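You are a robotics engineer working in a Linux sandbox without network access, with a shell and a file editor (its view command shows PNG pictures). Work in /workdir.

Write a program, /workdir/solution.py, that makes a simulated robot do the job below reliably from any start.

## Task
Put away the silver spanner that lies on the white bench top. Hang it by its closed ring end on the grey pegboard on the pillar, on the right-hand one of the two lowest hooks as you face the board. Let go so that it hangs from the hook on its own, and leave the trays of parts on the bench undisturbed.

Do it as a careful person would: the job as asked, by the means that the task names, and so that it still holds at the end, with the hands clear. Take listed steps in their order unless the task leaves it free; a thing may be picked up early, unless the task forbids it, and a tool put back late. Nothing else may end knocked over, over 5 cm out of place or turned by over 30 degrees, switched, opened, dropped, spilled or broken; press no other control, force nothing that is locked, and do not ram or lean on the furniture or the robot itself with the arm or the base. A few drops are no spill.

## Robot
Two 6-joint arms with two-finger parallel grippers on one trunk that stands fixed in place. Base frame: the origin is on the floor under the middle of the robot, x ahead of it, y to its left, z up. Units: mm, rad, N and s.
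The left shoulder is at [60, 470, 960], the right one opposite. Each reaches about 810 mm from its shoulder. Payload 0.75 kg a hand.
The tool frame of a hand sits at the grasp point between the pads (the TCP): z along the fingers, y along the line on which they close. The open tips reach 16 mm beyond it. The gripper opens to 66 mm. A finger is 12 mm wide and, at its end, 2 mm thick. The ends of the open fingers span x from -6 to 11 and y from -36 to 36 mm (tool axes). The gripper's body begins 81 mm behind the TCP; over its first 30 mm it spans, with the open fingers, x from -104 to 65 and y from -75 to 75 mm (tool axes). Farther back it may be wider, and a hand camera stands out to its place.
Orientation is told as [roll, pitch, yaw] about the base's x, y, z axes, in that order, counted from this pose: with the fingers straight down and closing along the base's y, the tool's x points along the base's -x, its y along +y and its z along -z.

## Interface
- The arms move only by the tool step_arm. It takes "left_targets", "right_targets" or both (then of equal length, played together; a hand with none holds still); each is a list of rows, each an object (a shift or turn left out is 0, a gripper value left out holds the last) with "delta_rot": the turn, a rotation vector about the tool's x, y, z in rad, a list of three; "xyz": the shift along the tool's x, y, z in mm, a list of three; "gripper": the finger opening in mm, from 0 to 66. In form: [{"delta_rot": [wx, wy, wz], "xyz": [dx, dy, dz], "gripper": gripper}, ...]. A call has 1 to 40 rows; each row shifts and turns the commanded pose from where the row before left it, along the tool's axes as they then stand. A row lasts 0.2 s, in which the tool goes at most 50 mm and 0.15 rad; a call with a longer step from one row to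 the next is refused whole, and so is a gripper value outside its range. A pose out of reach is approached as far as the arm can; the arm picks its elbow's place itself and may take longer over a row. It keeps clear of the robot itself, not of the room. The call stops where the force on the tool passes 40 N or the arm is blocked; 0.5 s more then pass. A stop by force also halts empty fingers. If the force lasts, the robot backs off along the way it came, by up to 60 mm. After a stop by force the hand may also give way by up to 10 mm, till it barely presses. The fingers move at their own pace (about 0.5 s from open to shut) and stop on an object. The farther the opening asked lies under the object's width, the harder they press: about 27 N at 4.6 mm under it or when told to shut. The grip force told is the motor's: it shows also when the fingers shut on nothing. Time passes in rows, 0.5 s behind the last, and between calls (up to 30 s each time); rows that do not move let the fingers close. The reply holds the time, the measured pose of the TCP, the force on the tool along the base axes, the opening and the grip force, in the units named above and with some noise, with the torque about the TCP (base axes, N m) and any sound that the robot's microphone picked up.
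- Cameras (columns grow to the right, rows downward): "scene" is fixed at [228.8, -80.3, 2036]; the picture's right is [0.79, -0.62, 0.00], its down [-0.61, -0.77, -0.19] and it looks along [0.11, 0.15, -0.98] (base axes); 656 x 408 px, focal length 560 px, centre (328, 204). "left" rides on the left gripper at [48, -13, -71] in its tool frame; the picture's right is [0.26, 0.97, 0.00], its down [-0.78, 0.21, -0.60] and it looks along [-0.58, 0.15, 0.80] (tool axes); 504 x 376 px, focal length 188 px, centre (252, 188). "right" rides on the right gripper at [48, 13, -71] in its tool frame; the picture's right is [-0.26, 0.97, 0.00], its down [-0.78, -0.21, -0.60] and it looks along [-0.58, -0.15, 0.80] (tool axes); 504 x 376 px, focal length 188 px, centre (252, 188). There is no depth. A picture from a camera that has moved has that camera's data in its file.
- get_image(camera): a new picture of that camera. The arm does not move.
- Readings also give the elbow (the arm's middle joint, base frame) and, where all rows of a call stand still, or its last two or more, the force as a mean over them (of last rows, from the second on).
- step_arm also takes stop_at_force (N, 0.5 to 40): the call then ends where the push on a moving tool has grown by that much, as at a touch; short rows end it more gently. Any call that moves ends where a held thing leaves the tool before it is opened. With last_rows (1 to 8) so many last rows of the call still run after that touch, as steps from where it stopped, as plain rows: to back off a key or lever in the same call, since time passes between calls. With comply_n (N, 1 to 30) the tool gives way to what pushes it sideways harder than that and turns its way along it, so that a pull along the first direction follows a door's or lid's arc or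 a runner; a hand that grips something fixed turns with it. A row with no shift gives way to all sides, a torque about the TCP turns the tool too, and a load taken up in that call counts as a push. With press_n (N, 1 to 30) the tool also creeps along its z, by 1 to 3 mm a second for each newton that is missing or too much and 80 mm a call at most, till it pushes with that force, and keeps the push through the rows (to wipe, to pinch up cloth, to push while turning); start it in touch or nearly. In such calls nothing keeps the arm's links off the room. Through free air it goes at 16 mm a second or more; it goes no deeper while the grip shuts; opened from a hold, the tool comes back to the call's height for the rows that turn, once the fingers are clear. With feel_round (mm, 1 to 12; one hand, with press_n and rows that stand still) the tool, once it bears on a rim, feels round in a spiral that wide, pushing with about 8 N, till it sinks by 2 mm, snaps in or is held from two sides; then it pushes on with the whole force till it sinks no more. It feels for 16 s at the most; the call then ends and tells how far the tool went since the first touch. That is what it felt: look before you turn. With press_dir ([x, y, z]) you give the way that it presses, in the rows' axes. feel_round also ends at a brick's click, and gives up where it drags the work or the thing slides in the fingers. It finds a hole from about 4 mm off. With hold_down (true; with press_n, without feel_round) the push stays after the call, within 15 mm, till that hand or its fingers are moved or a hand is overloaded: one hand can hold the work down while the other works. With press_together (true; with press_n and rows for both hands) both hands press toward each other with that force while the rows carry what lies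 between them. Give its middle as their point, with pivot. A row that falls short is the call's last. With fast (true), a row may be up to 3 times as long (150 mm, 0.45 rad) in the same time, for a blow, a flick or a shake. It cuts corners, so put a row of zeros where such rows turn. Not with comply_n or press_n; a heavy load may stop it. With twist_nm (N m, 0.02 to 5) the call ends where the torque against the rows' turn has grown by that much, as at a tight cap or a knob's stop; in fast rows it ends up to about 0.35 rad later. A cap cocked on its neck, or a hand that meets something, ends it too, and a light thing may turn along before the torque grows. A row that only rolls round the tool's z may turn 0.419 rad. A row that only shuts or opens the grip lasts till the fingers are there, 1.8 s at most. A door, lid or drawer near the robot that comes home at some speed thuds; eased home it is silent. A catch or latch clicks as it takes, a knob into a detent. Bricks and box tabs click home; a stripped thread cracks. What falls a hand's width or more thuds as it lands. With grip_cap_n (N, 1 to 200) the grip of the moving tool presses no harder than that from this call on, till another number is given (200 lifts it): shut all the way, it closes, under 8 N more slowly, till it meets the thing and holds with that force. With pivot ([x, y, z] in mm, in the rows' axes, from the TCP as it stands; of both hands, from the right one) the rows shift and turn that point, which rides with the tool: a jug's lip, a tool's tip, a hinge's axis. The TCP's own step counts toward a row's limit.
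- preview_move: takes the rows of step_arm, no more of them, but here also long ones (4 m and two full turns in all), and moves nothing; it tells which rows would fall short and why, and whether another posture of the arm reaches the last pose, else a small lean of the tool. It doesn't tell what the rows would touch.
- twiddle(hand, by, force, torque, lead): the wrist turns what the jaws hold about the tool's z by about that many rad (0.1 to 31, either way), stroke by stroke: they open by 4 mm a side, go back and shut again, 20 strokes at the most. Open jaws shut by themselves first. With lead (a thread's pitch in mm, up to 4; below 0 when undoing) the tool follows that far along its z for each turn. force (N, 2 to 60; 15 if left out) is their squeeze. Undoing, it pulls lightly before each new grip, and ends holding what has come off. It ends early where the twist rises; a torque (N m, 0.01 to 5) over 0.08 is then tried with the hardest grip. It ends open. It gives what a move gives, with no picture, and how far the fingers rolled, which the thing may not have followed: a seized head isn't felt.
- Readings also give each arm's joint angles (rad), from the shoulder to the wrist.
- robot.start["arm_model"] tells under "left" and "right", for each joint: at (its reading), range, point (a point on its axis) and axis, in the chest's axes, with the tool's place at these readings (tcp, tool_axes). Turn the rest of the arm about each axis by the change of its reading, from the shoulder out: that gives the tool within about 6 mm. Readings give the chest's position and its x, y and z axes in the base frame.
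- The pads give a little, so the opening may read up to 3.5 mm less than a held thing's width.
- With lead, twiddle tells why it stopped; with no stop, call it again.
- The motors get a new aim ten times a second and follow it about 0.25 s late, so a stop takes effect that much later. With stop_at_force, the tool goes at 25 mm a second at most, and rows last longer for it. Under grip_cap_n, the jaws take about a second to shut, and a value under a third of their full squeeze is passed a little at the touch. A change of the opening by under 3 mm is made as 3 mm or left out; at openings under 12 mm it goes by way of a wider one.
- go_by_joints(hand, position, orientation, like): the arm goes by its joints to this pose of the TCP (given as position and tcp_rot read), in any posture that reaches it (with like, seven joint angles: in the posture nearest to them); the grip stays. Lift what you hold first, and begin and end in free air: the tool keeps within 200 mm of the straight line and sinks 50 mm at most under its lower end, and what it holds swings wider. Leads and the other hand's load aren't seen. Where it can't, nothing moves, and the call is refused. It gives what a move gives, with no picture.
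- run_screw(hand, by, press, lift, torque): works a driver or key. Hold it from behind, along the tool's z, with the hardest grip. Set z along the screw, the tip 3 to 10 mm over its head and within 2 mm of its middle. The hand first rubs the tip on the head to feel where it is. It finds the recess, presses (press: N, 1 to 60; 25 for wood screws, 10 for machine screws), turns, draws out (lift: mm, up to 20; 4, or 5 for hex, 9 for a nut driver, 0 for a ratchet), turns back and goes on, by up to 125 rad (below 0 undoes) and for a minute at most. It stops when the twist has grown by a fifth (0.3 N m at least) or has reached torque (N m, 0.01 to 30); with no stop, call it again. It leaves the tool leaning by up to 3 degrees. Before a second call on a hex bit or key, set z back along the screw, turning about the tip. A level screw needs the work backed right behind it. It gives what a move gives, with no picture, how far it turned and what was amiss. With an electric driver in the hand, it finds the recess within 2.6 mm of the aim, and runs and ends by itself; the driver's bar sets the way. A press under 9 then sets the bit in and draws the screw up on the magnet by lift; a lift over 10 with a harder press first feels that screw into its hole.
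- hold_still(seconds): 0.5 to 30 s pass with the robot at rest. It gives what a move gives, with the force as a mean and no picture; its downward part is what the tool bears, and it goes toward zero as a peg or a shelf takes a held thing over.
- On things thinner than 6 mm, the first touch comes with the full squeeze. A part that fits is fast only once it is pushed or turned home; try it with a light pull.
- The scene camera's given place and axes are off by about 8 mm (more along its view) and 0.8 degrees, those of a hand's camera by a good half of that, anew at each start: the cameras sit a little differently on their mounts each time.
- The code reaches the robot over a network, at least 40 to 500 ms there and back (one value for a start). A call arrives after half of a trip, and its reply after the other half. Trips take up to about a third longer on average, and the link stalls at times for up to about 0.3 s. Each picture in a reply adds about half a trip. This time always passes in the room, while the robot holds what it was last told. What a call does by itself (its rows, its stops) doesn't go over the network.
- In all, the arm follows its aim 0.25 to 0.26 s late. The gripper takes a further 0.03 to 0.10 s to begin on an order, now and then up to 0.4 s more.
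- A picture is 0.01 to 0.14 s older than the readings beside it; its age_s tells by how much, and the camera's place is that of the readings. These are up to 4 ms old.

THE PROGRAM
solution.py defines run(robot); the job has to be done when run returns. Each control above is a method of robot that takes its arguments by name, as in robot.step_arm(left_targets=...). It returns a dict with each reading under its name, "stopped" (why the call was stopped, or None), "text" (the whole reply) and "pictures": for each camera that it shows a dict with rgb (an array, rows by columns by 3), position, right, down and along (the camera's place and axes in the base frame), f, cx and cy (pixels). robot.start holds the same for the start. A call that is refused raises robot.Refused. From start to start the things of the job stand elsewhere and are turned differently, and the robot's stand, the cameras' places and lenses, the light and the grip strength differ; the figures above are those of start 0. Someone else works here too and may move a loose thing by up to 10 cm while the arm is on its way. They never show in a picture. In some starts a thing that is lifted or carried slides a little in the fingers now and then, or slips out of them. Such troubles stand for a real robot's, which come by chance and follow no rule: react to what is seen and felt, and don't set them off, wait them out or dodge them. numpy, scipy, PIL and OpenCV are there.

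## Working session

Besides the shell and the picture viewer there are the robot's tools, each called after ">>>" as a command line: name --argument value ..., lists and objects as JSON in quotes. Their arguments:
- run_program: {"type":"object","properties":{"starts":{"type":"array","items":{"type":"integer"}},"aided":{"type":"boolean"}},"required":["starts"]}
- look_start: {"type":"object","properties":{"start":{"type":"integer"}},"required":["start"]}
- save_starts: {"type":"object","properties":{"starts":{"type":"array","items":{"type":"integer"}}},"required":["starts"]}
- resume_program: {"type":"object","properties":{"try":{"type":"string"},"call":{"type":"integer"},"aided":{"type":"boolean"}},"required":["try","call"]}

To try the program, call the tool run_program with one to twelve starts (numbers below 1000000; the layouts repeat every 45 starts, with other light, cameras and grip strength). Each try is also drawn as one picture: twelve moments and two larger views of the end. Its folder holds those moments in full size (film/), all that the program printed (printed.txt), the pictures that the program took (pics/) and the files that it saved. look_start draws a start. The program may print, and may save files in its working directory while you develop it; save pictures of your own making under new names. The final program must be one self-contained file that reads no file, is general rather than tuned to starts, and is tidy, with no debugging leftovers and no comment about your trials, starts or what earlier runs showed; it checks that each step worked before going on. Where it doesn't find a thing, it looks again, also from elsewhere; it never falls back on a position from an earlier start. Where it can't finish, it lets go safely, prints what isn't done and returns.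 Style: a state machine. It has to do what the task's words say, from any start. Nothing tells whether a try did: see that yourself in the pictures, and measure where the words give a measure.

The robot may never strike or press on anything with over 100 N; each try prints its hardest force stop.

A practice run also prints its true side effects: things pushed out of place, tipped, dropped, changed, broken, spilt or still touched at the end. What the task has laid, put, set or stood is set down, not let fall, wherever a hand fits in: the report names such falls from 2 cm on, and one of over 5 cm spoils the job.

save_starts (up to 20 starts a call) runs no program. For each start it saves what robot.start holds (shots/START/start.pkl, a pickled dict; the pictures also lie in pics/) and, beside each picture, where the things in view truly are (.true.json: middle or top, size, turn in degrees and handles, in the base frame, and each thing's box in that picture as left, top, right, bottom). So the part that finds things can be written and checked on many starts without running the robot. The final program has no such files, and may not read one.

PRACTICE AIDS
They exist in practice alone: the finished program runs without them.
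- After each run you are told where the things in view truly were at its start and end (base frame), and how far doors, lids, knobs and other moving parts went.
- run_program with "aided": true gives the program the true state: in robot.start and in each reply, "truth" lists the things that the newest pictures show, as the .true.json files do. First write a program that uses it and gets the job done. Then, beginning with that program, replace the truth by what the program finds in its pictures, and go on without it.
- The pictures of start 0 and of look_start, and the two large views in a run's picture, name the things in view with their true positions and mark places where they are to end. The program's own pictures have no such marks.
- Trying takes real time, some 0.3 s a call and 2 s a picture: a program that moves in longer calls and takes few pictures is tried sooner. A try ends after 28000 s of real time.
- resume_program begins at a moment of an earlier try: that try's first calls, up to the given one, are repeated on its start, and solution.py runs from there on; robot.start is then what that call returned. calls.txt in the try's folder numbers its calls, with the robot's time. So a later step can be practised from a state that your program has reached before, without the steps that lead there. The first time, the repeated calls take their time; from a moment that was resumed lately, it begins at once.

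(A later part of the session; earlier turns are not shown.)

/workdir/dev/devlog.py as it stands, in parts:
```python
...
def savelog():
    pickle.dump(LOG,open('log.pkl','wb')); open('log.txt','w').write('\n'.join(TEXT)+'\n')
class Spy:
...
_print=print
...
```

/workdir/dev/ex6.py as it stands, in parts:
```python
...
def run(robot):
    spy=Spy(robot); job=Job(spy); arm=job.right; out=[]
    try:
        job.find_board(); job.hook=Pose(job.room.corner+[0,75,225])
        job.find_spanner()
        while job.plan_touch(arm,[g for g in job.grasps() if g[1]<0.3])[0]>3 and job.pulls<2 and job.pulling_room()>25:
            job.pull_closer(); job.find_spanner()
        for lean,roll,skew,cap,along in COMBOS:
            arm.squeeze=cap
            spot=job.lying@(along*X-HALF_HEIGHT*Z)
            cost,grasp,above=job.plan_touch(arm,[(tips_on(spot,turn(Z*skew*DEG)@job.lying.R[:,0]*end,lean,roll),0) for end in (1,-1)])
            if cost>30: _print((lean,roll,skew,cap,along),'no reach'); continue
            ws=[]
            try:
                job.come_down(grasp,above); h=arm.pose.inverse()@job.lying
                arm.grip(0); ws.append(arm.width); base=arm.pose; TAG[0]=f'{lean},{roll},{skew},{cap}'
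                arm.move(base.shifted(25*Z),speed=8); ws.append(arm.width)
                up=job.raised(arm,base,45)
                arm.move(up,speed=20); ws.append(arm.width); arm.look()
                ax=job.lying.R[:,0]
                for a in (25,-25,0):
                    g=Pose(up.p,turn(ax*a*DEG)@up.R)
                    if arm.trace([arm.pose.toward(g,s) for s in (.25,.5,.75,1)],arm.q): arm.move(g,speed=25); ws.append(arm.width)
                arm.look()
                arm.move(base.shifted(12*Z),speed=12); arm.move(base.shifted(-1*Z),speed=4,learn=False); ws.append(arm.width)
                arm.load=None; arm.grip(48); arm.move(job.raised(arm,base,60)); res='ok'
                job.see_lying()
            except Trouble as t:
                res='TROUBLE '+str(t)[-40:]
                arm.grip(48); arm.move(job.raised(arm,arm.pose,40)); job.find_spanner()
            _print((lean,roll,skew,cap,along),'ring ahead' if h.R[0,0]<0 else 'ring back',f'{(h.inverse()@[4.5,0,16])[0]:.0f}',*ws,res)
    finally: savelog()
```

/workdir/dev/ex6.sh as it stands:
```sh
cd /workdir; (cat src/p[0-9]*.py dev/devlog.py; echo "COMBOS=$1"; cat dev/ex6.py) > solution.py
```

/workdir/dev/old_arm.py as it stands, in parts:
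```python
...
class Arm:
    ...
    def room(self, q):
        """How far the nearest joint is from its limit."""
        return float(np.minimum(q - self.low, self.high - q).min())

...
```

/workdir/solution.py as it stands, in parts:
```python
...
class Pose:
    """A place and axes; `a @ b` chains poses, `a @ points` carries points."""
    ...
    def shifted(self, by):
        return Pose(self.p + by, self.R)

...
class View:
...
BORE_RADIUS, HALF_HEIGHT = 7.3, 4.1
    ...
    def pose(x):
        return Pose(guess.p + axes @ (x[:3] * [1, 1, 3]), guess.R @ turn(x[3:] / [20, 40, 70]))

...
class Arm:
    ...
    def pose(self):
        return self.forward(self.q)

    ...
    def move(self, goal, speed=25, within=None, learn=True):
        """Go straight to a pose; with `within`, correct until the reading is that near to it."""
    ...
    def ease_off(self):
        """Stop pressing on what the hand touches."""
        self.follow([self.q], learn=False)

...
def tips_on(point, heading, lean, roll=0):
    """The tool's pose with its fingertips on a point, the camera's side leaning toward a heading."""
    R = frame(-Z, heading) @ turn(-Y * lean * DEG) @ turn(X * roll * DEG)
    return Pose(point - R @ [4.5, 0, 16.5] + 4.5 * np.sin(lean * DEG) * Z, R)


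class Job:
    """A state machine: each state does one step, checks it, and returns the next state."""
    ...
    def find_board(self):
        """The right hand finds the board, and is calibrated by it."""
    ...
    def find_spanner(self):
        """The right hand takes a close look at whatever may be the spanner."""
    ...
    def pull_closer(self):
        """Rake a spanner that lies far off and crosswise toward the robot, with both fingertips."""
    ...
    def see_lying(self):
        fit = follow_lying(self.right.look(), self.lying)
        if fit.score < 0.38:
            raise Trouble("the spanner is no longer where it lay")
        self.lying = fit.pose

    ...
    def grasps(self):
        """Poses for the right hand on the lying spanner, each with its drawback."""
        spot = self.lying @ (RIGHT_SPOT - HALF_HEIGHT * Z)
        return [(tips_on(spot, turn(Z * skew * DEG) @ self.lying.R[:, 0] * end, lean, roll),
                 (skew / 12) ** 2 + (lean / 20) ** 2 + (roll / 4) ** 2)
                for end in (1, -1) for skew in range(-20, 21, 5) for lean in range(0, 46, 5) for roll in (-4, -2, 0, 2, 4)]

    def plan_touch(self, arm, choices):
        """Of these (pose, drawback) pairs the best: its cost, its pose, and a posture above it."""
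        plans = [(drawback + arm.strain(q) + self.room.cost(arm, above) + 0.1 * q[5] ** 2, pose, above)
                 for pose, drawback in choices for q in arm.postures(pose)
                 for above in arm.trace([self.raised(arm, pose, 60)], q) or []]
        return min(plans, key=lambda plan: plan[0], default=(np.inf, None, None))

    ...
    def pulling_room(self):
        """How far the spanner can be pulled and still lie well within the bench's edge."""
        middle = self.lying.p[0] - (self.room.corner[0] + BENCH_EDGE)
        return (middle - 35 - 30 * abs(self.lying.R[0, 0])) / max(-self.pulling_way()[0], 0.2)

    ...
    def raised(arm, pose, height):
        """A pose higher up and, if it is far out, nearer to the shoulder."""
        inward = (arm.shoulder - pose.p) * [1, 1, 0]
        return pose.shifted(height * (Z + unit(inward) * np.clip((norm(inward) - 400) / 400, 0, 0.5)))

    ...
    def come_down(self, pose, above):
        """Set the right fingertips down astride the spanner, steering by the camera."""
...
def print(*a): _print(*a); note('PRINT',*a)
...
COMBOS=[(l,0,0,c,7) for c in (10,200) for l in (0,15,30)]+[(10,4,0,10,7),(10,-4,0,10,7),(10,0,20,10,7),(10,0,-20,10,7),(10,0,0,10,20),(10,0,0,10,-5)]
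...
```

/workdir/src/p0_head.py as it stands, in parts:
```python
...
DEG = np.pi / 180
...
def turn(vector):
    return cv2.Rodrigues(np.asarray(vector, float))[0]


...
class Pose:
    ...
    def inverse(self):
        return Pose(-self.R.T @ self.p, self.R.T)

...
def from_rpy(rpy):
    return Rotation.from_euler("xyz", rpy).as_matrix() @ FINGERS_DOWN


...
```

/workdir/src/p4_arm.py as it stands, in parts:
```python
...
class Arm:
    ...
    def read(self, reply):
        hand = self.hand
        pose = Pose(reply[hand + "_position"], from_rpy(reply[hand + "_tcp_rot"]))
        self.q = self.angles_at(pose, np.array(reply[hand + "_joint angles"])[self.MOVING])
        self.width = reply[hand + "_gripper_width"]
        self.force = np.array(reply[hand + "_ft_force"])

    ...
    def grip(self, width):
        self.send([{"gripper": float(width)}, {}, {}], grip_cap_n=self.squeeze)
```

>>> run_program --starts '[10,26,4]' --aided true

```text
start 10: the program ran to its end; ended at 713 s after 327 calls; force stops 0; side effects: none; picture: runs/027_start10/film.png
truly, at the start (base frame, mm): spanner middle [624.0, -246.0, 804.0], turned -73.0 degrees; bottom right pegboard hook top [379.0, 91.0, 1227.0], turned -90.0 degrees
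truly, at the end (base frame, mm): spanner middle [517.0, -297.0, 804.0], turned -69.0 degrees; bottom right pegboard hook top [379.0, 91.0, 1227.0], turned -90.0 degrees; unlocked pin housing middle [761.0, -347.0, 815.0], turned -87.0 degrees; unlocked pin housing middle [760.0, -253.0, 815.0], turned -94.0 degrees; parts tray middle [790.0, -300.0, 808.0], turned -90.0 degrees; unlocked pin housing middle [821.0, -348.0, 815.0], turned -94.0 degrees; unlocked pin housing middle [820.0, -253.0, 815.0], turned -90.0 degrees; unpressed network jack middle [790.0, -493.0, 813.0], turned -94.0 degrees; parts tray middle [790.0, -540.0, 808.0], turned -90.0 degrees; unpressed network jack middle [791.0, -587.0, 813.0], turned -87.0 degrees
truly, parts that move: machine fan switch turns from 0 (shut) to 90 (open) degrees: -0 at the start, -0 to -0 on the way, -0 at the end
(0, 0, 0, 10, 7) ring back 7 43.8 19.6 0.0 0.0 0.0 0.0 0.0 ok
(15, 0, 0, 10, 7) ring back 8 22.4 13.4 TROUBLE e commanded pose is now the measured one
(30, 0, 0, 10, 7) ring ahead 9 22.4 13.2 13.2 13.2 13.2 13.2 ok
(0, 0, 0, 200, 7) ring back 8 13.2 13.2 13.2 13.2 13.2 12.8 12.5 ok
(15, 0, 0, 200, 7) ring back 8 13.2 13.2 13.2 13.2 13.2 12.8 TROUBLE e commanded pose is now the measured one
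(30, 0, 0, 200, 7) ring ahead 10 12.5 12.5 TROUBLE e commanded pose is now the measured one
(10, 4, 0, 10, 7) ring ahead 9 13.4 13.4 13.4 13.4 13.4 13.4 13.4 ok
(10, -4, 0, 10, 7) ring ahead 6 37.4 11.4 0.0 0.0 0.0 0.0 0.0 ok
(10, 0, 20, 10, 7) ring ahead 13 28.4 0.0 0.0 0.0 0.0 0.0 0.0 ok
(10, 0, -20, 10, 7) ring back 7 33.2 1.1 1.1 1.1 1.1 1.1 0.9 ok
(10, 0, 0, 10, 20) ring ahead 16 37.4 10.6 0.0 0.0 0.0 0.0 0.0 ok
(10, 0, 0, 10, -5) ring ahead -6 36.7 9.5 0.0 0.0 0.0 0.0 0.0 ok

start 26: the program ran to its end; ended at 588 s after 326 calls; force stops 0; side effects: none; picture: runs/027_start26/film.png
truly, at the start (base frame, mm): spanner middle [658.0, -257.0, 804.0], turned 96.0 degrees; bottom right pegboard hook top [429.0, 91.0, 1227.0], turned -90.0 degrees
truly, at the end (base frame, mm): spanner middle [573.0, -263.0, 804.0], turned 101.0 degrees; bottom right pegboard hook top [429.0, 91.0, 1227.0], turned -90.0 degrees; unlocked pin housing middle [810.0, -253.0, 815.0], turned -94.0 degrees; unlocked pin housing middle [811.0, -347.0, 815.0], turned -87.0 degrees; parts tray middle [840.0, -300.0, 808.0], turned -90.0 degrees; unlocked pin housing middle [870.0, -253.0, 815.0], turned -90.0 degrees; unlocked pin housing middle [871.0, -348.0, 815.0], turned -94.0 degrees; unpressed network jack middle [840.0, -493.0, 813.0], turned -94.0 degrees; parts tray middle [840.0, -540.0, 808.0], turned -90.0 degrees; unpressed network jack middle [841.0, -587.0, 813.0], turned -87.0 degrees
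truly, parts that move: machine fan switch turns from 0 (shut) to 90 (open) degrees: -0 at the start, -0 to -0 on the way, -0 at the end
(0, 0, 0, 10, 7) ring ahead 11 37.1 13.0 0.0 0.0 0.0 0.0 0.0 ok
(15, 0, 0, 10, 7) ring ahead 9 33.3 9.5 0.0 0.0 0.0 0.0 0.0 ok
(30, 0, 0, 10, 7) ring ahead 7 13.1 13.1 13.1 13.1 13.1 13.1 13.1 ok
(0, 0, 0, 200, 7) ring ahead 13 13.1 13.1 13.1 13.1 13.1 13.1 ok
(15, 0, 0, 200, 7) ring ahead 10 12.8 12.8 12.8 12.8 12.8 12.8 12.8 ok
(30, 0, 0, 200, 7) ring ahead 9 12.4 12.4 12.4 12.4 12.4 12.4 ok
(10, 4, 0, 10, 7) ring ahead 8 36.0 12.1 0.5 0.5 0.5 0.5 0.5 ok
(10, -4, 0, 10, 7) ring back 7 40.9 18.2 0.7 0.7 0.7 0.5 ok
(10, 0, 20, 10, 7) ring back 8 38.3 0.0 0.0 0.0 0.0 0.0 ok
(10, 0, -20, 10, 7) ring back 8 TROUBLE s have not come down astride the spanner
(10, 0, 0, 10, 20) ring ahead 23 38.2 11.7 0.0 0.0 0.0 0.0 ok
(10, 0, 0, 10, -5) ring ahead -2 39.4 3.4 0.0 0.0 0.0 0.0 ok

start 4: the program crashed; ended at 54 s after 23 calls; force stops 0; side effects: none; picture: runs/027_start4/film.png
truly, at the start (base frame, mm): spanner middle [586.0, -263.0, 804.0], turned 151.0 degrees; bottom right pegboard hook top [429.0, 141.0, 1227.0], turned -90.0 degrees
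truly, at the end (base frame, mm): spanner middle [605.0, -320.0, 804.0], turned 151.0 degrees; bottom right pegboard hook top [429.0, 141.0, 1227.0], turned -90.0 degrees; unlocked pin housing middle [810.0, -203.0, 815.0], turned -94.0 degrees; unlocked pin housing middle [811.0, -297.0, 815.0], turned -87.0 degrees; parts tray middle [840.0, -250.0, 808.0], turned -90.0 degrees; unlocked pin housing middle [870.0, -203.0, 815.0], turned -90.0 degrees; unlocked pin housing middle [871.0, -298.0, 815.0], turned -94.0 degrees; unpressed network jack middle [840.0, -443.0, 813.0], turned -94.0 degrees; machine fan switch middle [682.0, -10.0, 1255.0], turned to -0.0 degrees (shut 0.0, open 90.0); parts tray middle [840.0, -490.0, 808.0], turned -90.0 degrees; unpressed network jack middle [841.0, -537.0, 813.0], turned -87.0 degrees
truly, parts that move: machine fan switch turns from 0 (shut) to 90 (open) degrees: -0 at the start, -0 to -0 on the way, -0 at the end
Traceback (most recent call last):
  File "solution.py", line 1379, in run
    _print((lean,roll,skew,cap,along),'ring ahead' if h.R[0,0]<0 else 'ring back',f'{(h.inverse()@[4.5,0,16])[0]:.0f}',*ws,res)
                                                      ^
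UnboundLocalError: cannot access local variable 'h' where it is not associated with a value
```

```bash
cd /workdir && python3 - <<'EOF'
s=open('dev/ex6.py').read()
s=s.replace("            arm.squeeze=cap\n","            arm.squeeze=200; h=None\n")
s=s.replace("arm.grip(0); ws.append(arm.width); base","arm.grip(0); ws.append(arm.width); arm.squeeze=cap; arm.grip(0); ws.append(arm.width); base")
s=s.replace("'ring ahead' if h.R[0,0]<0 else 'ring back',f'{(h.inverse()@[4.5,0,16])[0]:.0f}'","h and ('A' if h.R[0,0]<0 else 'B'),h and f'{(h.inverse()@[4.5,0,16])[0]:.0f}'")
s=s.replace("res='TROUBLE '+str(t)[-40:]","res='TROUBLE '+str(t)[18:50]")
s=s.replace("arm.load=None; arm.grip(48)","arm.load=None; arm.squeeze=200; arm.grip(48)").replace("                arm.grip(48); arm.move","                arm.squeeze=200; arm.grip(48); arm.move")
open('dev/ex6.py','w').write(s)
EOF
bash dev/ex6.sh "[(l,0,0,c,7) for c in (6,10,14) for l in (0,15,30)]+[(10,4,0,10,7),(10,-4,0,10,7),(10,0,20,10,7),(10,0,-20,10,7),(10,0,0,10,20),(10,0,0,10,-5)]"
```

```text
(no output)
```

>>> run_program --starts '[10,26,4]' --aided true

```text
start 10: the program ran to its end; ended at 775 s after 394 calls; force stops 2, the hardest at 40 N; side effects: none; picture: runs/028_start10/film.png
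truly, at the start (base frame, mm): spanner middle [624.0, -246.0, 804.0], turned -73.0 degrees; bottom right pegboard hook top [379.0, 91.0, 1227.0], turned -90.0 degrees
truly, at the end (base frame, mm): spanner middle [520.0, -308.0, 804.0], turned -36.0 degrees; bottom right pegboard hook top [379.0, 91.0, 1227.0], turned -90.0 degrees; unlocked pin housing middle [761.0, -347.0, 815.0], turned -87.0 degrees; unlocked pin housing middle [760.0, -253.0, 815.0], turned -94.0 degrees; parts tray middle [790.0, -300.0, 808.0], turned -90.0 degrees; unlocked pin housing middle [821.0, -348.0, 815.0], turned -94.0 degrees; unlocked pin housing middle [820.0, -253.0, 815.0], turned -90.0 degrees; unpressed network jack middle [790.0, -493.0, 813.0], turned -94.0 degrees; parts tray middle [790.0, -540.0, 808.0], turned -90.0 degrees; unpressed network jack middle [791.0, -587.0, 813.0], turned -87.0 degrees
truly, parts that move: machine fan switch turns from 0 (shut) to 90 (open) degrees: -0 at the start, -0 to -0 on the way, -0 at the end
(0, 0, 0, 6, 7) B 7 TROUBLE stopped in row 1 (right hand): t
(15, 0, 0, 6, 7) B 8 13.2 13.6 TROUBLE stopped in row 7 (right hand): t
(30, 0, 0, 6, 7) A 8 12.8 13.2 13.2 13.2 13.2 13.2 13.2 ok
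(0, 0, 0, 10, 7) A 9 13.2 13.4 13.4 TROUBLE stopped in row 3 (right hand): t
(15, 0, 0, 10, 7) A 8 13.2 13.4 TROUBLE stopped in row 7 (right hand): t
(30, 0, 0, 10, 7) B 9 13.2 13.4 TROUBLE stopped in row 7 (right hand): t
(0, 0, 0, 14, 7) A 5 TROUBLE stopped in row 1 (right hand): t
(15, 0, 0, 14, 7) A 6 13.2 13.4 13.4 13.4 13.4 13.2 13.2 TROUBLE stopped in row 7 (right hand): t
(30, 0, 0, 14, 7) B 8 13.2 13.4 13.4 13.4 13.4 13.4 13.4 ok
(10, 4, 0, 10, 7) A 6 13.2 13.6 13.6 13.6 13.6 13.6 13.6 13.6 ok
(10, -4, 0, 10, 7) A 7 13.2 13.6 13.6 13.6 13.6 13.6 13.6 13.6 ok
(10, 0, 20, 10, 7) A 10 13.2 13.6 13.4 13.4 13.4 13.4 TROUBLE stopped in row 10 (right hand): 
(10, 0, -20, 10, 7) A 6 13.2 13.4 13.4 13.4 13.4 13.4 13.4 13.4 TROUBLE longer where it lay
(10, 0, 0, 10, 20) A 19 13.2 13.9 13.6 13.6 13.6 13.6 13.6 13.9 ok
(10, 0, 0, 10, -5) A -5 12.5 13.0 13.0 13.0 13.0 13.0 13.0 13.0 ok

start 26: the program crashed; ended at 96 s after 37 calls; force stops 0; side effects: none; picture: runs/028_start26/film.png
truly, at the start (base frame, mm): spanner middle [658.0, -257.0, 804.0], turned 96.0 degrees; bottom right pegboard hook top [429.0, 91.0, 1227.0], turned -90.0 degrees
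truly, at the end (base frame, mm): spanner middle [735.0, -201.0, 804.0], turned 96.0 degrees; bottom right pegboard hook top [429.0, 91.0, 1227.0], turned -90.0 degrees; unlocked pin housing middle [810.0, -253.0, 815.0], turned -94.0 degrees; unlocked pin housing middle [811.0, -347.0, 815.0], turned -87.0 degrees; parts tray middle [840.0, -300.0, 808.0], turned -90.0 degrees; unlocked pin housing middle [870.0, -253.0, 815.0], turned -90.0 degrees; unlocked pin housing middle [871.0, -348.0, 815.0], turned -94.0 degrees; unpressed network jack middle [840.0, -493.0, 813.0], turned -94.0 degrees; parts tray middle [840.0, -540.0, 808.0], turned -90.0 degrees; machine fan switch middle [682.0, -60.0, 1255.0], turned to -0.0 degrees (shut 0.0, open 90.0); unpressed network jack middle [841.0, -587.0, 813.0], turned -87.0 degrees
truly, parts that move: machine fan switch turns from 0 (shut) to 90 (open) degrees: -0 at the start, -0 to -0 on the way, -0 at the end
Traceback (most recent call last):
  File "solution.py", line 1355, in run
    job.pull_closer(); job.find_spanner()
    ~~~~~~~~~~~~~~~^^
  File "solution.py", line 1318, in g
    r=f(self,*a,**k)
  File "solution.py", line 966, in pull_closer
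    raise Trouble("the spanner lies out of reach")
<run_path>.Trouble: the spanner lies out of reach

start 4: the program ran to its end; ended at 612 s after 388 calls; force stops 2, the hardest at 40 N; side effects: none; picture: runs/028_start4/film.png
truly, at the start (base frame, mm): spanner middle [586.0, -263.0, 804.0], turned 151.0 degrees; bottom right pegboard hook top [429.0, 141.0, 1227.0], turned -90.0 degrees
truly, at the end (base frame, mm): spanner middle [557.0, -307.0, 804.0], turned 146.0 degrees; bottom right pegboard hook top [429.0, 141.0, 1227.0], turned -90.0 degrees; unlocked pin housing middle [811.0, -297.0, 815.0], turned -87.0 degrees; unlocked pin housing middle [810.0, -203.0, 815.0], turned -94.0 degrees; parts tray middle [840.0, -250.0, 808.0], turned -90.0 degrees; unpressed network jack middle [840.0, -443.0, 813.0], turned -94.0 degrees; unlocked pin housing middle [871.0, -298.0, 815.0], turned -94.0 degrees; parts tray middle [840.0, -490.0, 808.0], turned -90.0 degrees; unlocked pin housing middle [870.0, -203.0, 815.0], turned -90.0 degrees; unpressed network jack middle [841.0, -537.0, 813.0], turned -87.0 degrees
truly, parts that move: machine fan switch turns from 0 (shut) to 90 (open) degrees: -0 at the start, -0 to -0 on the way, -0 at the end
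(0, 0, 0, 6, 7) A 9 13.2 13.5 13.5 13.5 13.5 13.5 13.5 ok
(15, 0, 0, 6, 7) B 9 13.2 13.5 13.5 TROUBLE stopped in row 4 (right hand): t
(30, 0, 0, 6, 7) B 8 13.2 13.5 13.5 13.5 13.5 13.5 13.5 13.5 ok
(0, 0, 0, 10, 7) A 8 13.2 13.5 13.5 13.5 13.5 13.5 13.5 ok
(15, 0, 0, 10, 7) B 8 13.2 13.5 13.5 13.5 13.5 13.5 13.5 13.2 ok
(30, 0, 0, 10, 7) B 7 13.2 13.5 13.5 13.5 13.5 13.2 13.2 13.2 ok
(0, 0, 0, 14, 7) A 7 12.9 13.2 13.2 13.2 13.2 13.2 13.2 ok
(15, 0, 0, 14, 7) B 8 13.2 13.5 13.5 12.9 12.9 TROUBLE stopped in row 7 (right hand): t
(30, 0, 0, 14, 7) B 8 13.2 13.5 13.5 13.5 13.5 13.5 13.5 13.5 ok
(10, 4, 0, 10, 7) B 8 13.2 13.5 TROUBLE stopped in row 6 (right hand): t
(10, -4, 0, 10, 7) B 8 TROUBLE stopped in row 1 (right hand): t
(10, 0, 20, 10, 7) B 5 TROUBLE stopped in row 1 (right hand): t
(10, 0, -20, 10, 7) B 8 13.2 13.5 13.5 13.5 13.5 13.5 13.5 13.5 TROUBLE longer where it lay
(10, 0, 0, 10, 20) B 20 13.5 13.9 13.9 13.9 13.9 13.9 13.9 13.9 ok
(10, 0, 0, 10, -5) B -2 12.5 12.9 TROUBLE stopped in row 7 (right hand): t
```

```bash
cd /workdir && grep -n "stopped" runs/028_start10/calls.txt | cut -c1-260 | head -12; awk '/^\[1[0-6][0-9]\]/' runs/028_start10/log.txt | cut -c1-200 | head -60
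```

```text
[101]   mv r 39 [ 507. -286.  873.] err [1.7 1.4 0.7] [ 0.4 -0.7 -0.2] q [ 0.39  0.54  1.41  0.    1.2  -1.49] lag [-3.  5. 11.  1.  0.  4.] F [-8. -4.  2.] w 48.0
[101] look 6 right find_spanner [520.0, -277.0, 804.0] -73.0 1
[101]    follow_lying [ 519.8 -279.8  802.4] -72 [0.64 0.71 0.52 0.69]
[104]   mv r 8 [ 521. -282.  837.] err [-1.3 -0.1  0.2] [-0.1  0.2  0. ] q [ 0.39  0.63  1.37  0.    1.16 -1.5 ] lag [ 4.  3. 14. -0.  3.  5.] F [-14.  -5.   1.] w 48.0
[104] look 7 right find_spanner [520.0, -277.0, 804.0] -73.0 1
[104]    follow_lying [ 519.7 -279.7  801.6] -72 [0.56 0.58 0.41 0.77]
[107]   mv r 6 [ 520. -282.  822.] err [-0.1 -1.4 -1.1] [-0.3  0.3 -0.2] q [ 0.38  0.66  1.38 -0.    1.12 -1.5 ] lag [ 3.  6. -5. -4.  8.  9.] F [3. 1. 5.] w 48.0
[108]   mv r 2 [ 520. -282.  819.] err [ 0.4 -1.4  1.1] [-0.2  0.  -0.2] q [ 0.38  0.66  1.38 -0.    1.12 -1.5 ] lag [  1.   6.  -5. -10.   9.   8.] F [3. 1. 5.] w 48.0
[110]   mv r 3 [ 520. -282.  816.] err [-0.8  0.2 -0.7] [ 0.1  0.4 -0. ] q [ 0.39  0.67  1.38  0.01  1.11 -1.51] lag [-3.  5. -5. -2.  8.  3.] F [3. 0. 5.] w 48.0
[111]   mv r 2 [ 520. -282.  813.] err [-1.  -0.1 -0.5] [-0.1  0.3 -0. ] q [ 0.39  0.68  1.38  0.    1.1  -1.51] lag [-3.  4. -4.  1.  8. -2.] F [5. 1. 8.] w 48.0
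[112]   mv r 2 [ 520. -282.  810.] err [-0.7 -0.   2.5] [-0.   0.2 -0. ] q [ 0.39  0.68  1.38  0.    1.1  -1.51] lag [-2. -1. -5.  1. 13. -2.] F [ 2.  1. 11.] w 48.4
[114]   mv r 3 [ 520. -282.  807.] err [-0.5  0.1  5.5] [-0.1  0.1 -0. ] q [ 0.39  0.68  1.38  0.    1.1  -1.51] lag [-1. -6. -7. -2. 19. -0.] F [ 2.  0. 16.] w 48.6
[116]   mv r 4 [ 520. -282.  804.] err [-0.2 -0.   8.4] [-0.1  0.  -0. ] q [ 0.39  0.67  1.39  0.    1.1  -1.51] lag [ -1. -12.  -8.  -3.  23.   7.] F [ 2. -1. 19.] w 49.1
[116] look 8 right find_spanner [520.0, -277.0, 804.0] -73.0 1
[116]    follow_lying [ 519.7 -279.5  802.1] -72 [0.61 0.6  0.5  0.86]
[119]    settle right [ 0.39  0.67  1.39  0.    1.11 -1.51]
[121]    grip right 48 48.0
[123]   mv r 4 [ 508. -286.  853.] err [-0.5 -0.5 -3. ] [-0.3  0.4 -0.1] q [ 0.39  0.59  1.41  0.    1.19 -1.51] lag [-1. 46. -5. -2.  1.  1.] F [16.  6. -6.] w 48.0
[123] == find_spanner
[125]    grip right 66 66.0
[128]   mv r 6 [ 514. -258.  952.] err [1.1 0.6 2.5] [ 0.5 -0.3  0.2] q [ 0.58  0.52  1.2  -0.37  1.45 -1.24] lag [-5. 42. 11.  5. -3. -7.] F [ 8.  5. -3.] w 66.0
[128] look 9 right find_spanner [518.0, -278.0, 804.0] -73.0 1
[128]    find_lying [ 517.9 -281.   804.4] -72 [0.59 0.82 0.52 0.57] | [ 509.  -255.8  808. ] 106 [0.28 0.75 0.19 0.12] |
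[128]    plan_touch 0.31 [ 0.27  0.53  1.43  0.28  1.22 -1.73]
[132]    grip right 48 48.0
[134]   mv r 9 [ 507. -293.  879.] err [-1.2 -0.7 -3.9] [-0.1  0.5  0.1] q [ 0.27  0.54  1.43  0.29  1.22 -1.73] lag [ 3. 11. -3. -3.  3.  1.] F [6. 2. 5.] w 48.0
[134] look 10 right find_spanner [518.0, -278.0, 804.0] -73.0 1
[134]    follow_lying [ 517.6 -280.2  802.2] -72 [0.57 0.62 0.45 0.7 ]
[138]   mv r 8 [ 520. -287.  838.] err [-0.3  0.7  1.8] [0.  0.1 0. ] q [ 0.27  0.63  1.39  0.29  1.16 -1.74] lag [-4.  9.  9. -4.  9.  3.] F [-16.  -5.   2.] w 48.0
[138] look 11 right find_spanner [518.0, -278.0, 804.0] -73.0 1
[138]    follow_lying [ 517.5 -280.2  800.7] -71 [0.55 0.47 0.54 0.65]
[140]   mv r 7 [ 520. -287.  823.] err [-0.1  0.6 -0.2] [-0.2 -0.1  0.2] q [ 0.28  0.66  1.4   0.29  1.13 -1.77] lag [-1.  9. -5. -5.  9.  5.] F [-2. -1.  5.] w 48.0
[142]   mv r 2 [ 520. -287.  820.] err [ 0.4 -0.1  1. ] [-0.2 -0.2  0.2] q [ 0.27  0.66  1.4   0.29  1.12 -1.77] lag [ 4.  7. -6. -8. 10.  3.] F [2. 1. 5.] w 48.0
[144]   mv r 3 [ 520. -287.  817.] err [ 1.  -0.4  0.9] [-0.2 -0.2  0.1] q [ 0.27  0.67  1.4   0.29  1.12 -1.77] lag [ 3.  8. -6. -8.  9.  5.] F [4. 2. 6.] w 48.0
[145]   mv r 3 [ 520. -287.  814.] err [ 0.6 -0.6  0.9] [-0.1 -0.2 -0.2] q [ 0.27  0.67  1.4   0.3   1.11 -1.77] lag [ 2.  6. -3. -5.  7.  6.] F [5. 2. 7.] w 47.7
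[147]   mv r 3 [ 520. -287.  811.] err [ 0.9 -0.6  3.8] [ 0.1 -0.3 -0.3] q [ 0.27  0.67  1.4   0.3   1.11 -1.77] lag [-0.  1. -3. -4. 11.  7.] F [-0. -0. 10.] w 48.4
[149]   mv r 4 [ 520. -287.  808.] err [ 1.3 -0.6  6.5] [ 0.2 -0.3 -0.2] q [ 0.27  0.67  1.4   0.3   1.1  -1.78] lag [-6. -4. -4. -3. 15.  6.] F [ 1. -3. 15.] w 48.6
[150]   mv r 4 [ 520. -287.  805.] err [ 1.5 -0.5  9.5] [ 0.2 -0.5 -0.3] q [ 0.27  0.67  1.41  0.3   1.1  -1.78] lag [ -6. -10.  -5.  -3.  18.   8.] F [ 7. -1. 20.] w 49.1
[150] look 12 right find_spanner [518.0, -278.0, 804.0] -73.0 1
[150]    follow_lying [ 518.3 -280.1  801. ] -72 [0.54 0.44 0.5  0.77]
[153]    grip right 0 13.2
[154]    grip right 0 13.6
[158]    settle right [ 0.27  0.64  1.39  0.29  1.15 -1.75]
[158]   mv r 6 [ 521. -286.  839.] err [-1.7 -1.  -5. ] [-0.4  0.6 -0.1] q [ 0.27  0.64  1.39  0.29  1.15 -1.75] lag [ 0.  5.  1. -0. -1.  1.] F [1. 0. 4.] w 0.0
[160]    grip right 48 47.5
[162]   mv r 4 [ 510. -291.  874.] err [-0.7 -1.4 -2.3] [-0.4  0.1 -0.1] q [ 0.27  0.55  1.41  0.27  1.22 -1.72] lag [ 3. 43.  0. -2. -4. -3.] F [16.  5. -5.] w 47.5
[162] == find_spanner
[164]    grip right 66 65.6
[167]   mv r 9 [ 513. -259.  951.] err [-1.6  0.6 -2.5] [0.2 0.5 0.2] q [ 0.58  0.52  1.22 -0.36  1.44 -1.25] lag [-4. 43. 15.  6. -6. -9.] F [-1. -2. -8.] w 65.6
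[167] look 13 right find_spanner [516.0, -278.0, 804.0] -71.0 1
[167]    find_lying [ 516.2 -280.9  803. ] -70 [0.63 0.81 0.58 0.59] | [ 506.3 -254.6  804.9] 108 [0.27 0.74 0.21 0.1 ] |
[167]    plan_touch 0.12 [ 0.59  0.6   1.37  2.62 -1.3  -1.16]
```

```bash
cd /workdir && head -5 runs/028_start10/calls.txt | cut -c1-200; awk '$0 ~ /15[0-9]\.[0-9] s|14[89]\.[0-9] s/' runs/028_start10/calls.txt | cut -c1-200 | head; grep -n "grip right 0\|settle" runs/028_start10/log.txt | head -50 | tr '\n' ';' | sed 's/  */ /g' | cut -c1-2500
```

```text
1 1.0 s go_by_joints
2 2.1 s go_by_joints
3 11.1 s step_arm
4 14.5 s step_arm
5 18.6 s step_arm
64 148.6 s step_arm
65 150.4 s step_arm
66 150.7 s get_image
67 152.6 s step_arm
68 154.0 s step_arm
69 156.7 s step_arm
70 157.7 s go_by_joints
71 159.8 s step_arm
2:[1] settle left [ 0. -0.34 1.59 -0. 1.9 -0. ];3:[2] settle right [ 0. -0.34 1.58 -0. 1.9 -0. ];64:[119] settle right [ 0.39 0.67 1.39 0. 1.11 -1.51];89:[153] grip right 0 13.2;90:[154] grip right 0 13.6;91:[158] settle right [ 0.27 0.64 1.39 0.29 1.15 -1.75];117:[199] grip right 0 12.8;118:[201] grip right 0 13.2;146:[244] grip right 0 13.2;147:[246] grip right 0 13.4;149:[251] settle right [0.37 0.57 1.43 0. 1.16 1.54];174:[282] grip right 0 13.2;175:[283] grip right 0 13.4;176:[287] settle right [ 0.48 0.62 1.42 -0.28 1.13 1.67];202:[330] grip right 0 13.2;203:[331] grip right 0 13.4;204:[335] settle right [ 0.17 0.77 1.21 -2.65 -1.36 1.03];229:[376] settle right [0.37 0.66 1.42 0. 1.08 1.27];251:[404] grip right 0 13.2;252:[406] grip right 0 13.4;260:[424] settle right [ 0.46 0.61 1.49 -0.31 1.02 1.53];286:[468] grip right 0 13.2;287:[470] grip right 0 13.4;314:[515] grip right 0 13.2;315:[516] grip right 0 13.6;342:[555] grip right 0 13.2;343:[557] grip right 0 13.6;371:[598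] grip right 0 13.2;372:[599] grip right 0 13.6;378:[615] settle right [ 0.4 0.52 1.52 -0.16 1.02 0.97];403:[647] grip right 0 13.2;404:[649] grip right 0 13.4;441:[704] grip right 0 13.2;442:[706] grip right 0 13.9;472:[750] grip right 0 12.5;473:[751] grip right 0 13.0;
```

```bash
cd /workdir && cat > dev/ex7.py <<'EOF'
def run(robot):
    np.set_printoptions(suppress=True,precision=1)
    S={'r':robot.hold_still(seconds=.5)}
    R=from_rpy(S['r']['right_tcp_rot']); crops=[]
    def go(v,n=1,**k):
        g={'gripper':k.pop('g')} if 'g' in k else {}
        S['r']=r=robot.step_arm(right_targets=[dict(xyz=(R.T@np.array(v,float)/n).tolist(),**g)]*n+[{}],**k); return r
    def show():
        r=robot.get_image(camera="right"); sp=[t for t in r['truth'] if t['name']=='spanner'][0]; s=S['r']
        crops.append(cv2.resize(r['pictures']['right']['rgb'][130:230,200:320,::-1],None,fx=3.5,fy=3.5,interpolation=cv2.INTER_CUBIC))
        print(f"t {s['t']:.0f}",s['right_position'],np.degrees(s['right_tcp_rot']),'w',s['right_gripper_width'],'gf',s['right_grip_force'],'F',s['right_ft_force'],sp['centre'],sp['yaw'],sp['tilt'],s['stopped'])
    show()
    for i in range(STEPS):
        go([0,0,STEP],1); show()
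        if S['r']['right_gripper_width']<3: break
    while len(crops)%4: crops.append(crops[-1]*0)
    cv2.imwrite('crops.png',np.vstack([np.hstack(crops[i:i+4]) for i in range(0,len(crops),4)]))
EOF
(cat src/p0_head.py; echo "STEPS,STEP=11,4"; cat dev/ex7.py) > solution.py
```

```text
(no output)
```

>>> resume_program --try "028_start10" --call 68 --aided true

```text
start 10: the program ran to its end; ended at 174 s after 22 calls; force stops 1, the hardest at 40 N; side effects: none; picture: runs/029_start10/film.png
truly, at the start (base frame, mm): spanner middle [624.0, -246.0, 804.0], turned -73.0 degrees; bottom right pegboard hook top [379.0, 91.0, 1227.0], turned -90.0 degrees
truly, at the end (base frame, mm): spanner middle [510.0, -278.0, 804.0], turned -72.0 degrees; bottom right pegboard hook top [379.0, 91.0, 1227.0], turned -90.0 degrees; unlocked pin housing middle [760.0, -253.0, 815.0], turned -94.0 degrees; unlocked pin housing middle [761.0, -347.0, 815.0], turned -87.0 degrees; parts tray middle [790.0, -300.0, 808.0], turned -90.0 degrees; unlocked pin housing middle [820.0, -253.0, 815.0], turned -90.0 degrees; unlocked pin housing middle [821.0, -348.0, 815.0], turned -94.0 degrees; unpressed network jack middle [790.0, -493.0, 813.0], turned -94.0 degrees; parts tray middle [790.0, -540.0, 808.0], turned -90.0 degrees; unpressed network jack middle [791.0, -587.0, 813.0], turned -87.0 degrees
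truly, parts that move: machine fan switch turns from 0 (shut) to 90 (open) degrees: -0 at the start, -0 to -0 on the way, -0 at the end
t 155 [519.0, -286.1, 818.4] [  0.1 -15.5 109. ] w 13.6 gf 8.9 F [-2.7, -4.2, 17.9] [518.0, -277.0, 804.0] -73.0 2 None
t 157 [519.0, -286.1, 818.4] [  0.1 -15.5 109. ] w 13.6 gf 8.3 F [-6.7, -3.6, 12.2] [518.0, -277.0, 804.0] -73.0 2 None
t 159 [518.8, -286.1, 818.5] [  0.1 -15.4 109. ] w 13.6 gf 8.3 F [-6.9, -2.5, 6.5] [518.0, -277.0, 804.0] -73.0 2 None
t 160 [518.3, -286.3, 818.6] [  0.3 -15.4 109.1] w 13.4 gf 7.6 F [-5.7, -2.4, 2.0] [517.0, -277.0, 804.0] -73.0 2 None
t 162 [516.3, -286.8, 818.6] [  0.9 -15.3 109.2] w 13.4 gf 8.0 F [-4.5, -1.4, -0.9] [515.0, -278.0, 804.0] -72.0 1 None
t 164 [514.2, -286.7, 818.8] [  1.5 -15.4 109.1] w 13.4 gf 8.4 F [-6.7, -2.1, -3.4] [513.0, -277.0, 804.0] -72.0 1 None
t 165 [512.7, -287.1, 819.0] [  2.  -15.4 109. ] w 13.4 gf 8.1 F [-6.2, -1.6, -5.2] [511.0, -278.0, 805.0] -72.0 1 None
t 167 [511.5, -287.4, 819.7] [  2.4 -15.4 108.9] w 13.4 gf 8.1 F [-6.3, -1.3, -6.7] [510.0, -278.0, 805.0] -72.0 1 None
t 169 [510.8, -287.5, 820.8] [  2.8 -15.4 108.8] w 13.4 gf 8.1 F [-4.5, -2.2, -7.6] [509.0, -278.0, 806.0] -72.0 1 None
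t 170 [510.5, -287.6, 822.6] [  3.1 -15.4 108.7] w 13.4 gf 8.1 F [-4.0, -1.7, -9.3] [509.0, -278.0, 808.0] -72.0 1 None
t 173 [510.8, -287.0, 829.3] [  3.3 -15.4 108.7] w 0.7 gf 0.0 F [-10.0, -3.4, -1.8] [510.0, -278.0, 804.0] -72.0 1 stopped in row 2 (right hand): the held thing left the tool; the commanded pose is now the measured one
```

```bash
cd /workdir && python3 - <<'EOF'
s=open('dev/ex7.py').read()
s=s.replace("    for i in range(STEPS):\n        go([0,0,STEP],1); show()\n","    for v,n,k in PLAN:\n        go(v,n,**k); show()\n")
open('dev/ex7.py','w').write(s)
EOF
(cat src/p0_head.py; echo "O=[0,0,0]; PLAN=[(O,2,dict(g=g)) for g in (40,30,22,17,13,0)]+[([0,0,60],6,{})]"; cat dev/ex7.py) > solution.py
```

```text
(no output)
```

>>> resume_program --try "028_start10" --call 66 --aided true

```text
start 10: the program ran to its end; ended at 168 s after 16 calls; force stops 1, the hardest at 40 N; side effects: none; picture: runs/030_start10/film.png
truly, at the start (base frame, mm): spanner middle [624.0, -246.0, 804.0], turned -73.0 degrees; bottom right pegboard hook top [379.0, 91.0, 1227.0], turned -90.0 degrees
truly, at the end (base frame, mm): spanner middle [509.0, -279.0, 804.0], turned -72.0 degrees; bottom right pegboard hook top [379.0, 91.0, 1227.0], turned -90.0 degrees; unlocked pin housing middle [760.0, -253.0, 815.0], turned -94.0 degrees; unlocked pin housing middle [761.0, -347.0, 815.0], turned -87.0 degrees; parts tray middle [790.0, -300.0, 808.0], turned -90.0 degrees; unlocked pin housing middle [820.0, -253.0, 815.0], turned -90.0 degrees; unlocked pin housing middle [821.0, -348.0, 815.0], turned -94.0 degrees; unpressed network jack middle [790.0, -493.0, 813.0], turned -94.0 degrees; parts tray middle [790.0, -540.0, 808.0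], turned -90.0 degrees; unpressed network jack middle [791.0, -587.0, 813.0], turned -87.0 degrees
truly, parts that move: machine fan switch turns from 0 (shut) to 90 (open) degrees: -0 at the start, -0 to -0 on the way, -0 at the end
t 152 [519.5, -287.5, 818.8] [  0.1 -15.5 109.1] w 49.1 gf 4.2 F [5.1, -2.3, 20.1] [518.0, -278.0, 804.0] -73.0 1 None
t 154 [518.0, -287.8, 818.8] [  0.4 -15.6 109. ] w 41.6 gf 5.3 F [-13.7, -6.7, 17.6] [518.0, -278.0, 804.0] -73.0 1 None
t 156 [517.2, -288.0, 818.3] [  0.8 -15.5 108.8] w 31.9 gf 8.0 F [-7.5, -6.2, 20.3] [518.0, -278.0, 804.0] -73.0 1 None
t 158 [516.7, -288.0, 818.2] [  0.9 -15.5 108.8] w 24.2 gf 8.3 F [-2.1, -4.2, 22.9] [518.0, -278.0, 804.0] -73.0 1 None
t 160 [516.3, -288.0, 818.3] [  0.8 -15.5 108.8] w 19.6 gf 8.0 F [-4.1, -6.1, 22.1] [517.0, -278.0, 804.0] -73.0 1 None
t 162 [516.3, -287.9, 818.3] [  0.8 -15.5 108.8] w 15.8 gf 8.2 F [-4.8, -5.9, 21.8] [514.0, -279.0, 804.0] -73.0 1 None
t 164 [519.7, -285.8, 818.6] [ -0.4 -15.5 109. ] w 13.2 gf 33.1 F [-2.5, -3.4, 15.1] [519.0, -276.0, 804.0] -73.0 1 None
t 168 [512.2, -287.5, 847.1] [  2.8 -15.5 108.8] w 0.0 gf 26.1 F [-6.1, -1.0, -1.3] [509.0, -279.0, 804.0] -72.0 1 stopped in row 7 (right hand): the held thing left the tool; the commanded pose is now the measured one
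```

View /workdir/runs/029_start10/crops.png

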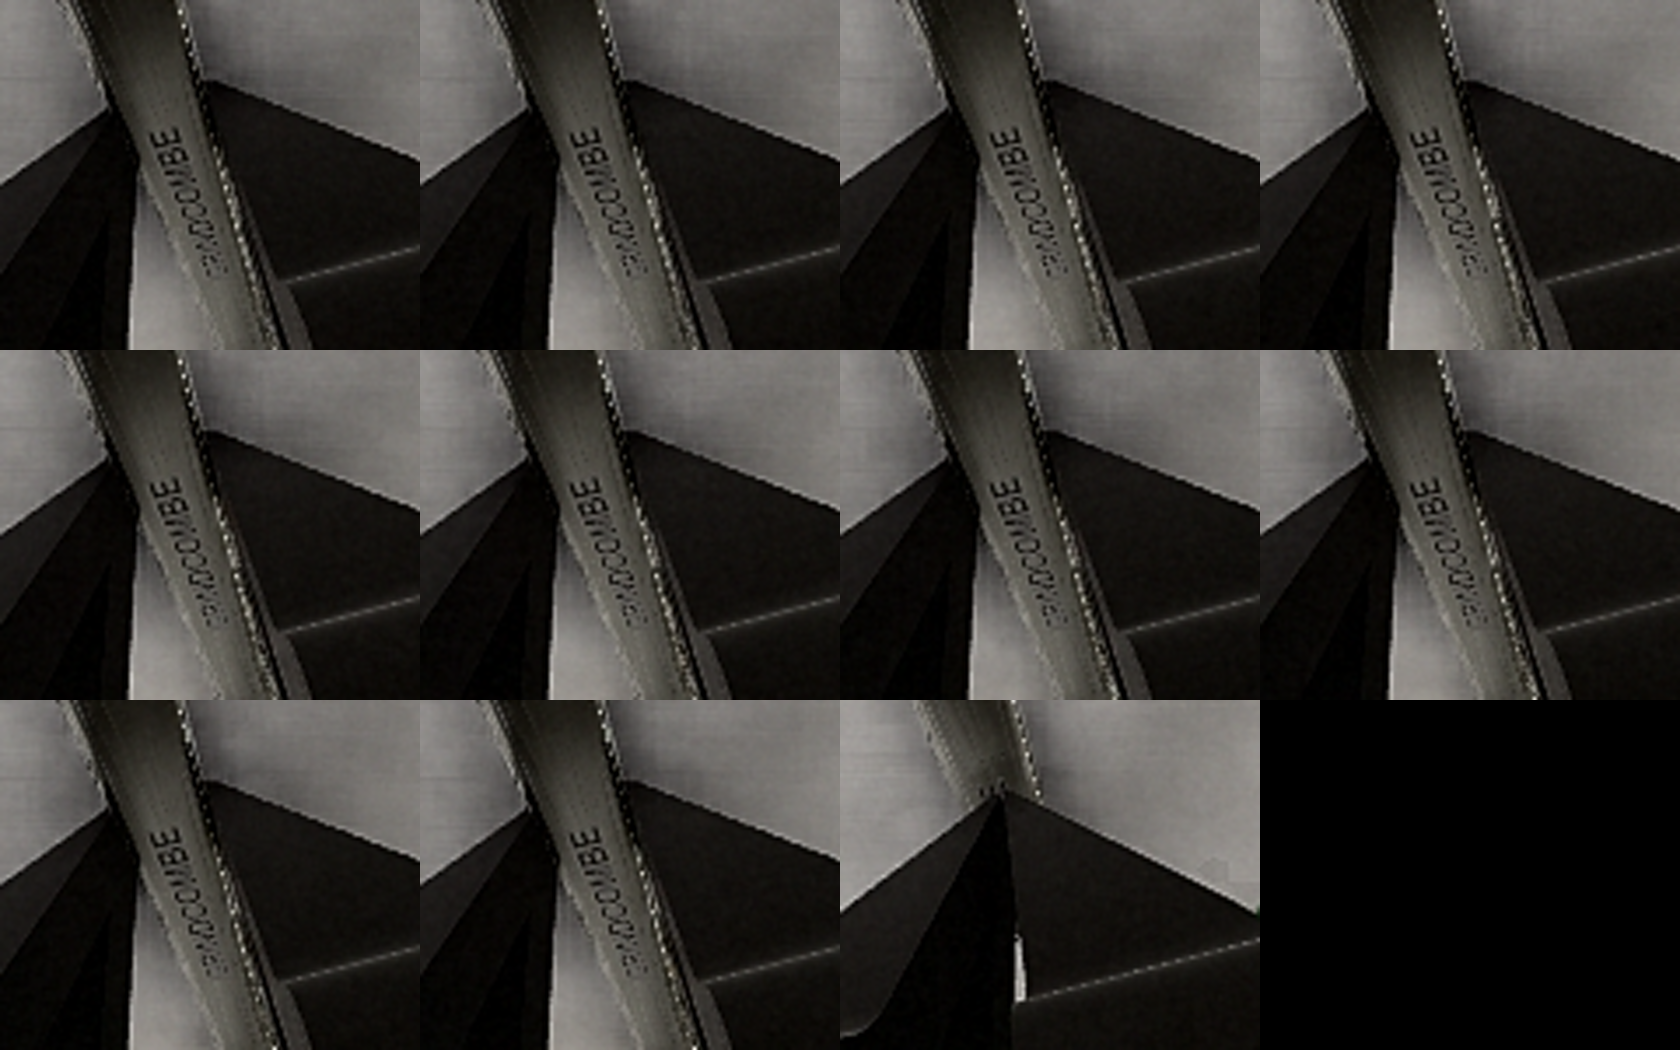

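```bash
cd /workdir && cat > dev/ex8.py <<'EOF'

# ---- caliper experiment
def run(robot):
    spy=Spy(robot); job=Job(spy); arm=job.right; arm.squeeze=200
    try:
        job.find_board(); job.hook=Pose(job.room.corner+[0,75,225])
        job.find_spanner()
        while job.plan_touch(arm,[g for g in job.grasps() if g[1]<0.3])[0]>3 and job.pulls<2 and job.pulling_room()>25:
            job.pull_closer(); job.find_spanner()
        for lean,along in COMBOS:
            spot=job.lying@(along*X-HALF_HEIGHT*Z)
            cost,grasp,above=job.plan_touch(arm,[(tips_on(spot,job.lying.R[:,0]*end,lean,0),0) for end in (1,-1)])
            arm.squeeze=200; job.come_down(grasp,above); arm.ease_off(); arm.grip(34); base=arm.pose; out=[]
            arm.move(base.shifted(22*Z),speed=8)
            for h in (12,9,8,7,6,5,4,3,2,1,0,-1,-3):
                arm.move(base.shifted(h*Z),speed=5,learn=False); z=arm.pose.p[2]-base.p[2]
                if z>8.5: continue
                arm.squeeze=10; 
                try: arm.grip(0); arm.grip(0)
                except Trouble: pass
                out.append(f'{z:.1f}>{arm.pose.p[2]-base.p[2]:.1f}:{arm.width}'); arm.squeeze=200; arm.grip(34)
            _print(lean,along,*out)
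            arm.grip(48); arm.move(job.raised(arm,base,60)); job.see_lying()
    finally: savelog()
EOF
(cat src/p[0-9]*.py dev/devlog.py; echo "COMBOS=[(0,7),(15,7),(0,-33),(0,45)]"; cat dev/ex8.py) > solution.py
```

```text
(no output)
```

>>> run_program --starts '[10]' --aided true

```text
start 10: the program ran to its end; ended at 587 s after 288 calls; force stops 0; side effects: none; picture: runs/031_start10/film.png
truly, at the start (base frame, mm): spanner middle [624.0, -246.0, 804.0], turned -73.0 degrees; bottom right pegboard hook top [379.0, 91.0, 1227.0], turned -90.0 degrees
truly, at the end (base frame, mm): spanner middle [514.0, -291.0, 804.0], turned -69.0 degrees; bottom right pegboard hook top [379.0, 91.0, 1227.0], turned -90.0 degrees; unlocked pin housing middle [761.0, -347.0, 815.0], turned -87.0 degrees; unlocked pin housing middle [760.0, -253.0, 815.0], turned -94.0 degrees; parts tray middle [790.0, -300.0, 808.0], turned -90.0 degrees; unlocked pin housing middle [821.0, -348.0, 815.0], turned -94.0 degrees; unlocked pin housing middle [820.0, -253.0, 815.0], turned -90.0 degrees; unpressed network jack middle [790.0, -493.0, 813.0], turned -94.0 degrees; parts tray middle [790.0, -540.0, 808.0], turned -90.0 degrees; unpressed network jack middle [791.0, -587.0, 813.0], turned -87.0 degrees
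truly, parts that move: machine fan switch turns from 0 (shut) to 90 (open) degrees: -0 at the start, -0 to -0 on the way, -0 at the end
0 7 7.1>6.5:0.0 7.5>10.7:0.0 5.9>5.8:0.0 5.9>5.8:0.0 4.5>2.9:13.4 3.1>2.6:13.4 2.7>2.5:13.4 0.7>0.1:13.2 0.4>1.1:13.4 0.6>0.2:13.2 0.1>-0.3:13.4 -0.1>-0.1:13.4
15 7 6.8>5.8:0.0 6.6>9.6:0.0 5.4>3.4:13.4 4.3>4.3:13.4 4.0>3.2:13.4 2.3>1.8:13.2 1.6>1.2:13.4 0.8>0.3:13.2 0.3>-0.0:13.4 -0.1>-0.2:13.4 0.1>-0.1:13.4
0 -33 8.1>7.4:0.0 7.2>6.0:0.0 7.7>8.3:0.0 7.5>6.7:0.0 5.5>5.7:0.0 5.3>3.3:12.3 3.1>3.1:12.3 2.6>2.1:12.3 2.1>0.9:12.3 0.7>0.1:12.3 0.0>-0.4:12.3
0 45 7.2>7.2:0.0 5.8>5.0:0.0 5.2>5.5:0.0 3.7>2.9:14.5 2.5>2.8:14.5 2.1>2.3:14.5 -0.3>-0.2:14.5 -0.2>-0.3:14.5 0.0>-0.2:14.5
```

```bash
cd /workdir && python3 - <<'EOF'
s=open('dev/ex7.py').read()
s=s.replace("        S['r']=r=robot.step_arm(right_targets=[dict(xyz=(R.T@np.array(v,float)/n).tolist(),**g)]*n+[{}],**k); return r",
"""        if 'rot' in k:
            S['r']=robot.step_arm(right_targets=[dict(delta_rot=[0,k['rot']*DEG/n,0])]*n+[{}],pivot=[4.5,0,16]); S['R']=S['R']@turn(Y*k['rot']*DEG); return
        S['r']=r=robot.step_arm(right_targets=[dict(xyz=(S['R'].T@np.array(v,float)/n).tolist(),**g)]*n+[{}],**k); return r""")
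s=s.replace("crops=[]\n","crops=[]; S['R']=R\n")
s=s.replace("        if S['r']['right_gripper_width']<3: break\n","")
open('dev/ex7.py','w').write(s)
EOF
(cat src/p0_head.py; echo "O=[0,0,0]; PLAN=[([0,0,40],4,{}),(O,3,dict(rot=15)),([0,0,-36],8,{}),(O,3,dict(g=0)),([0,0,60],8,{}),([0,0,30],4,{})]"; cat dev/ex7.py) > solution.py
```

```text
(no output)
```

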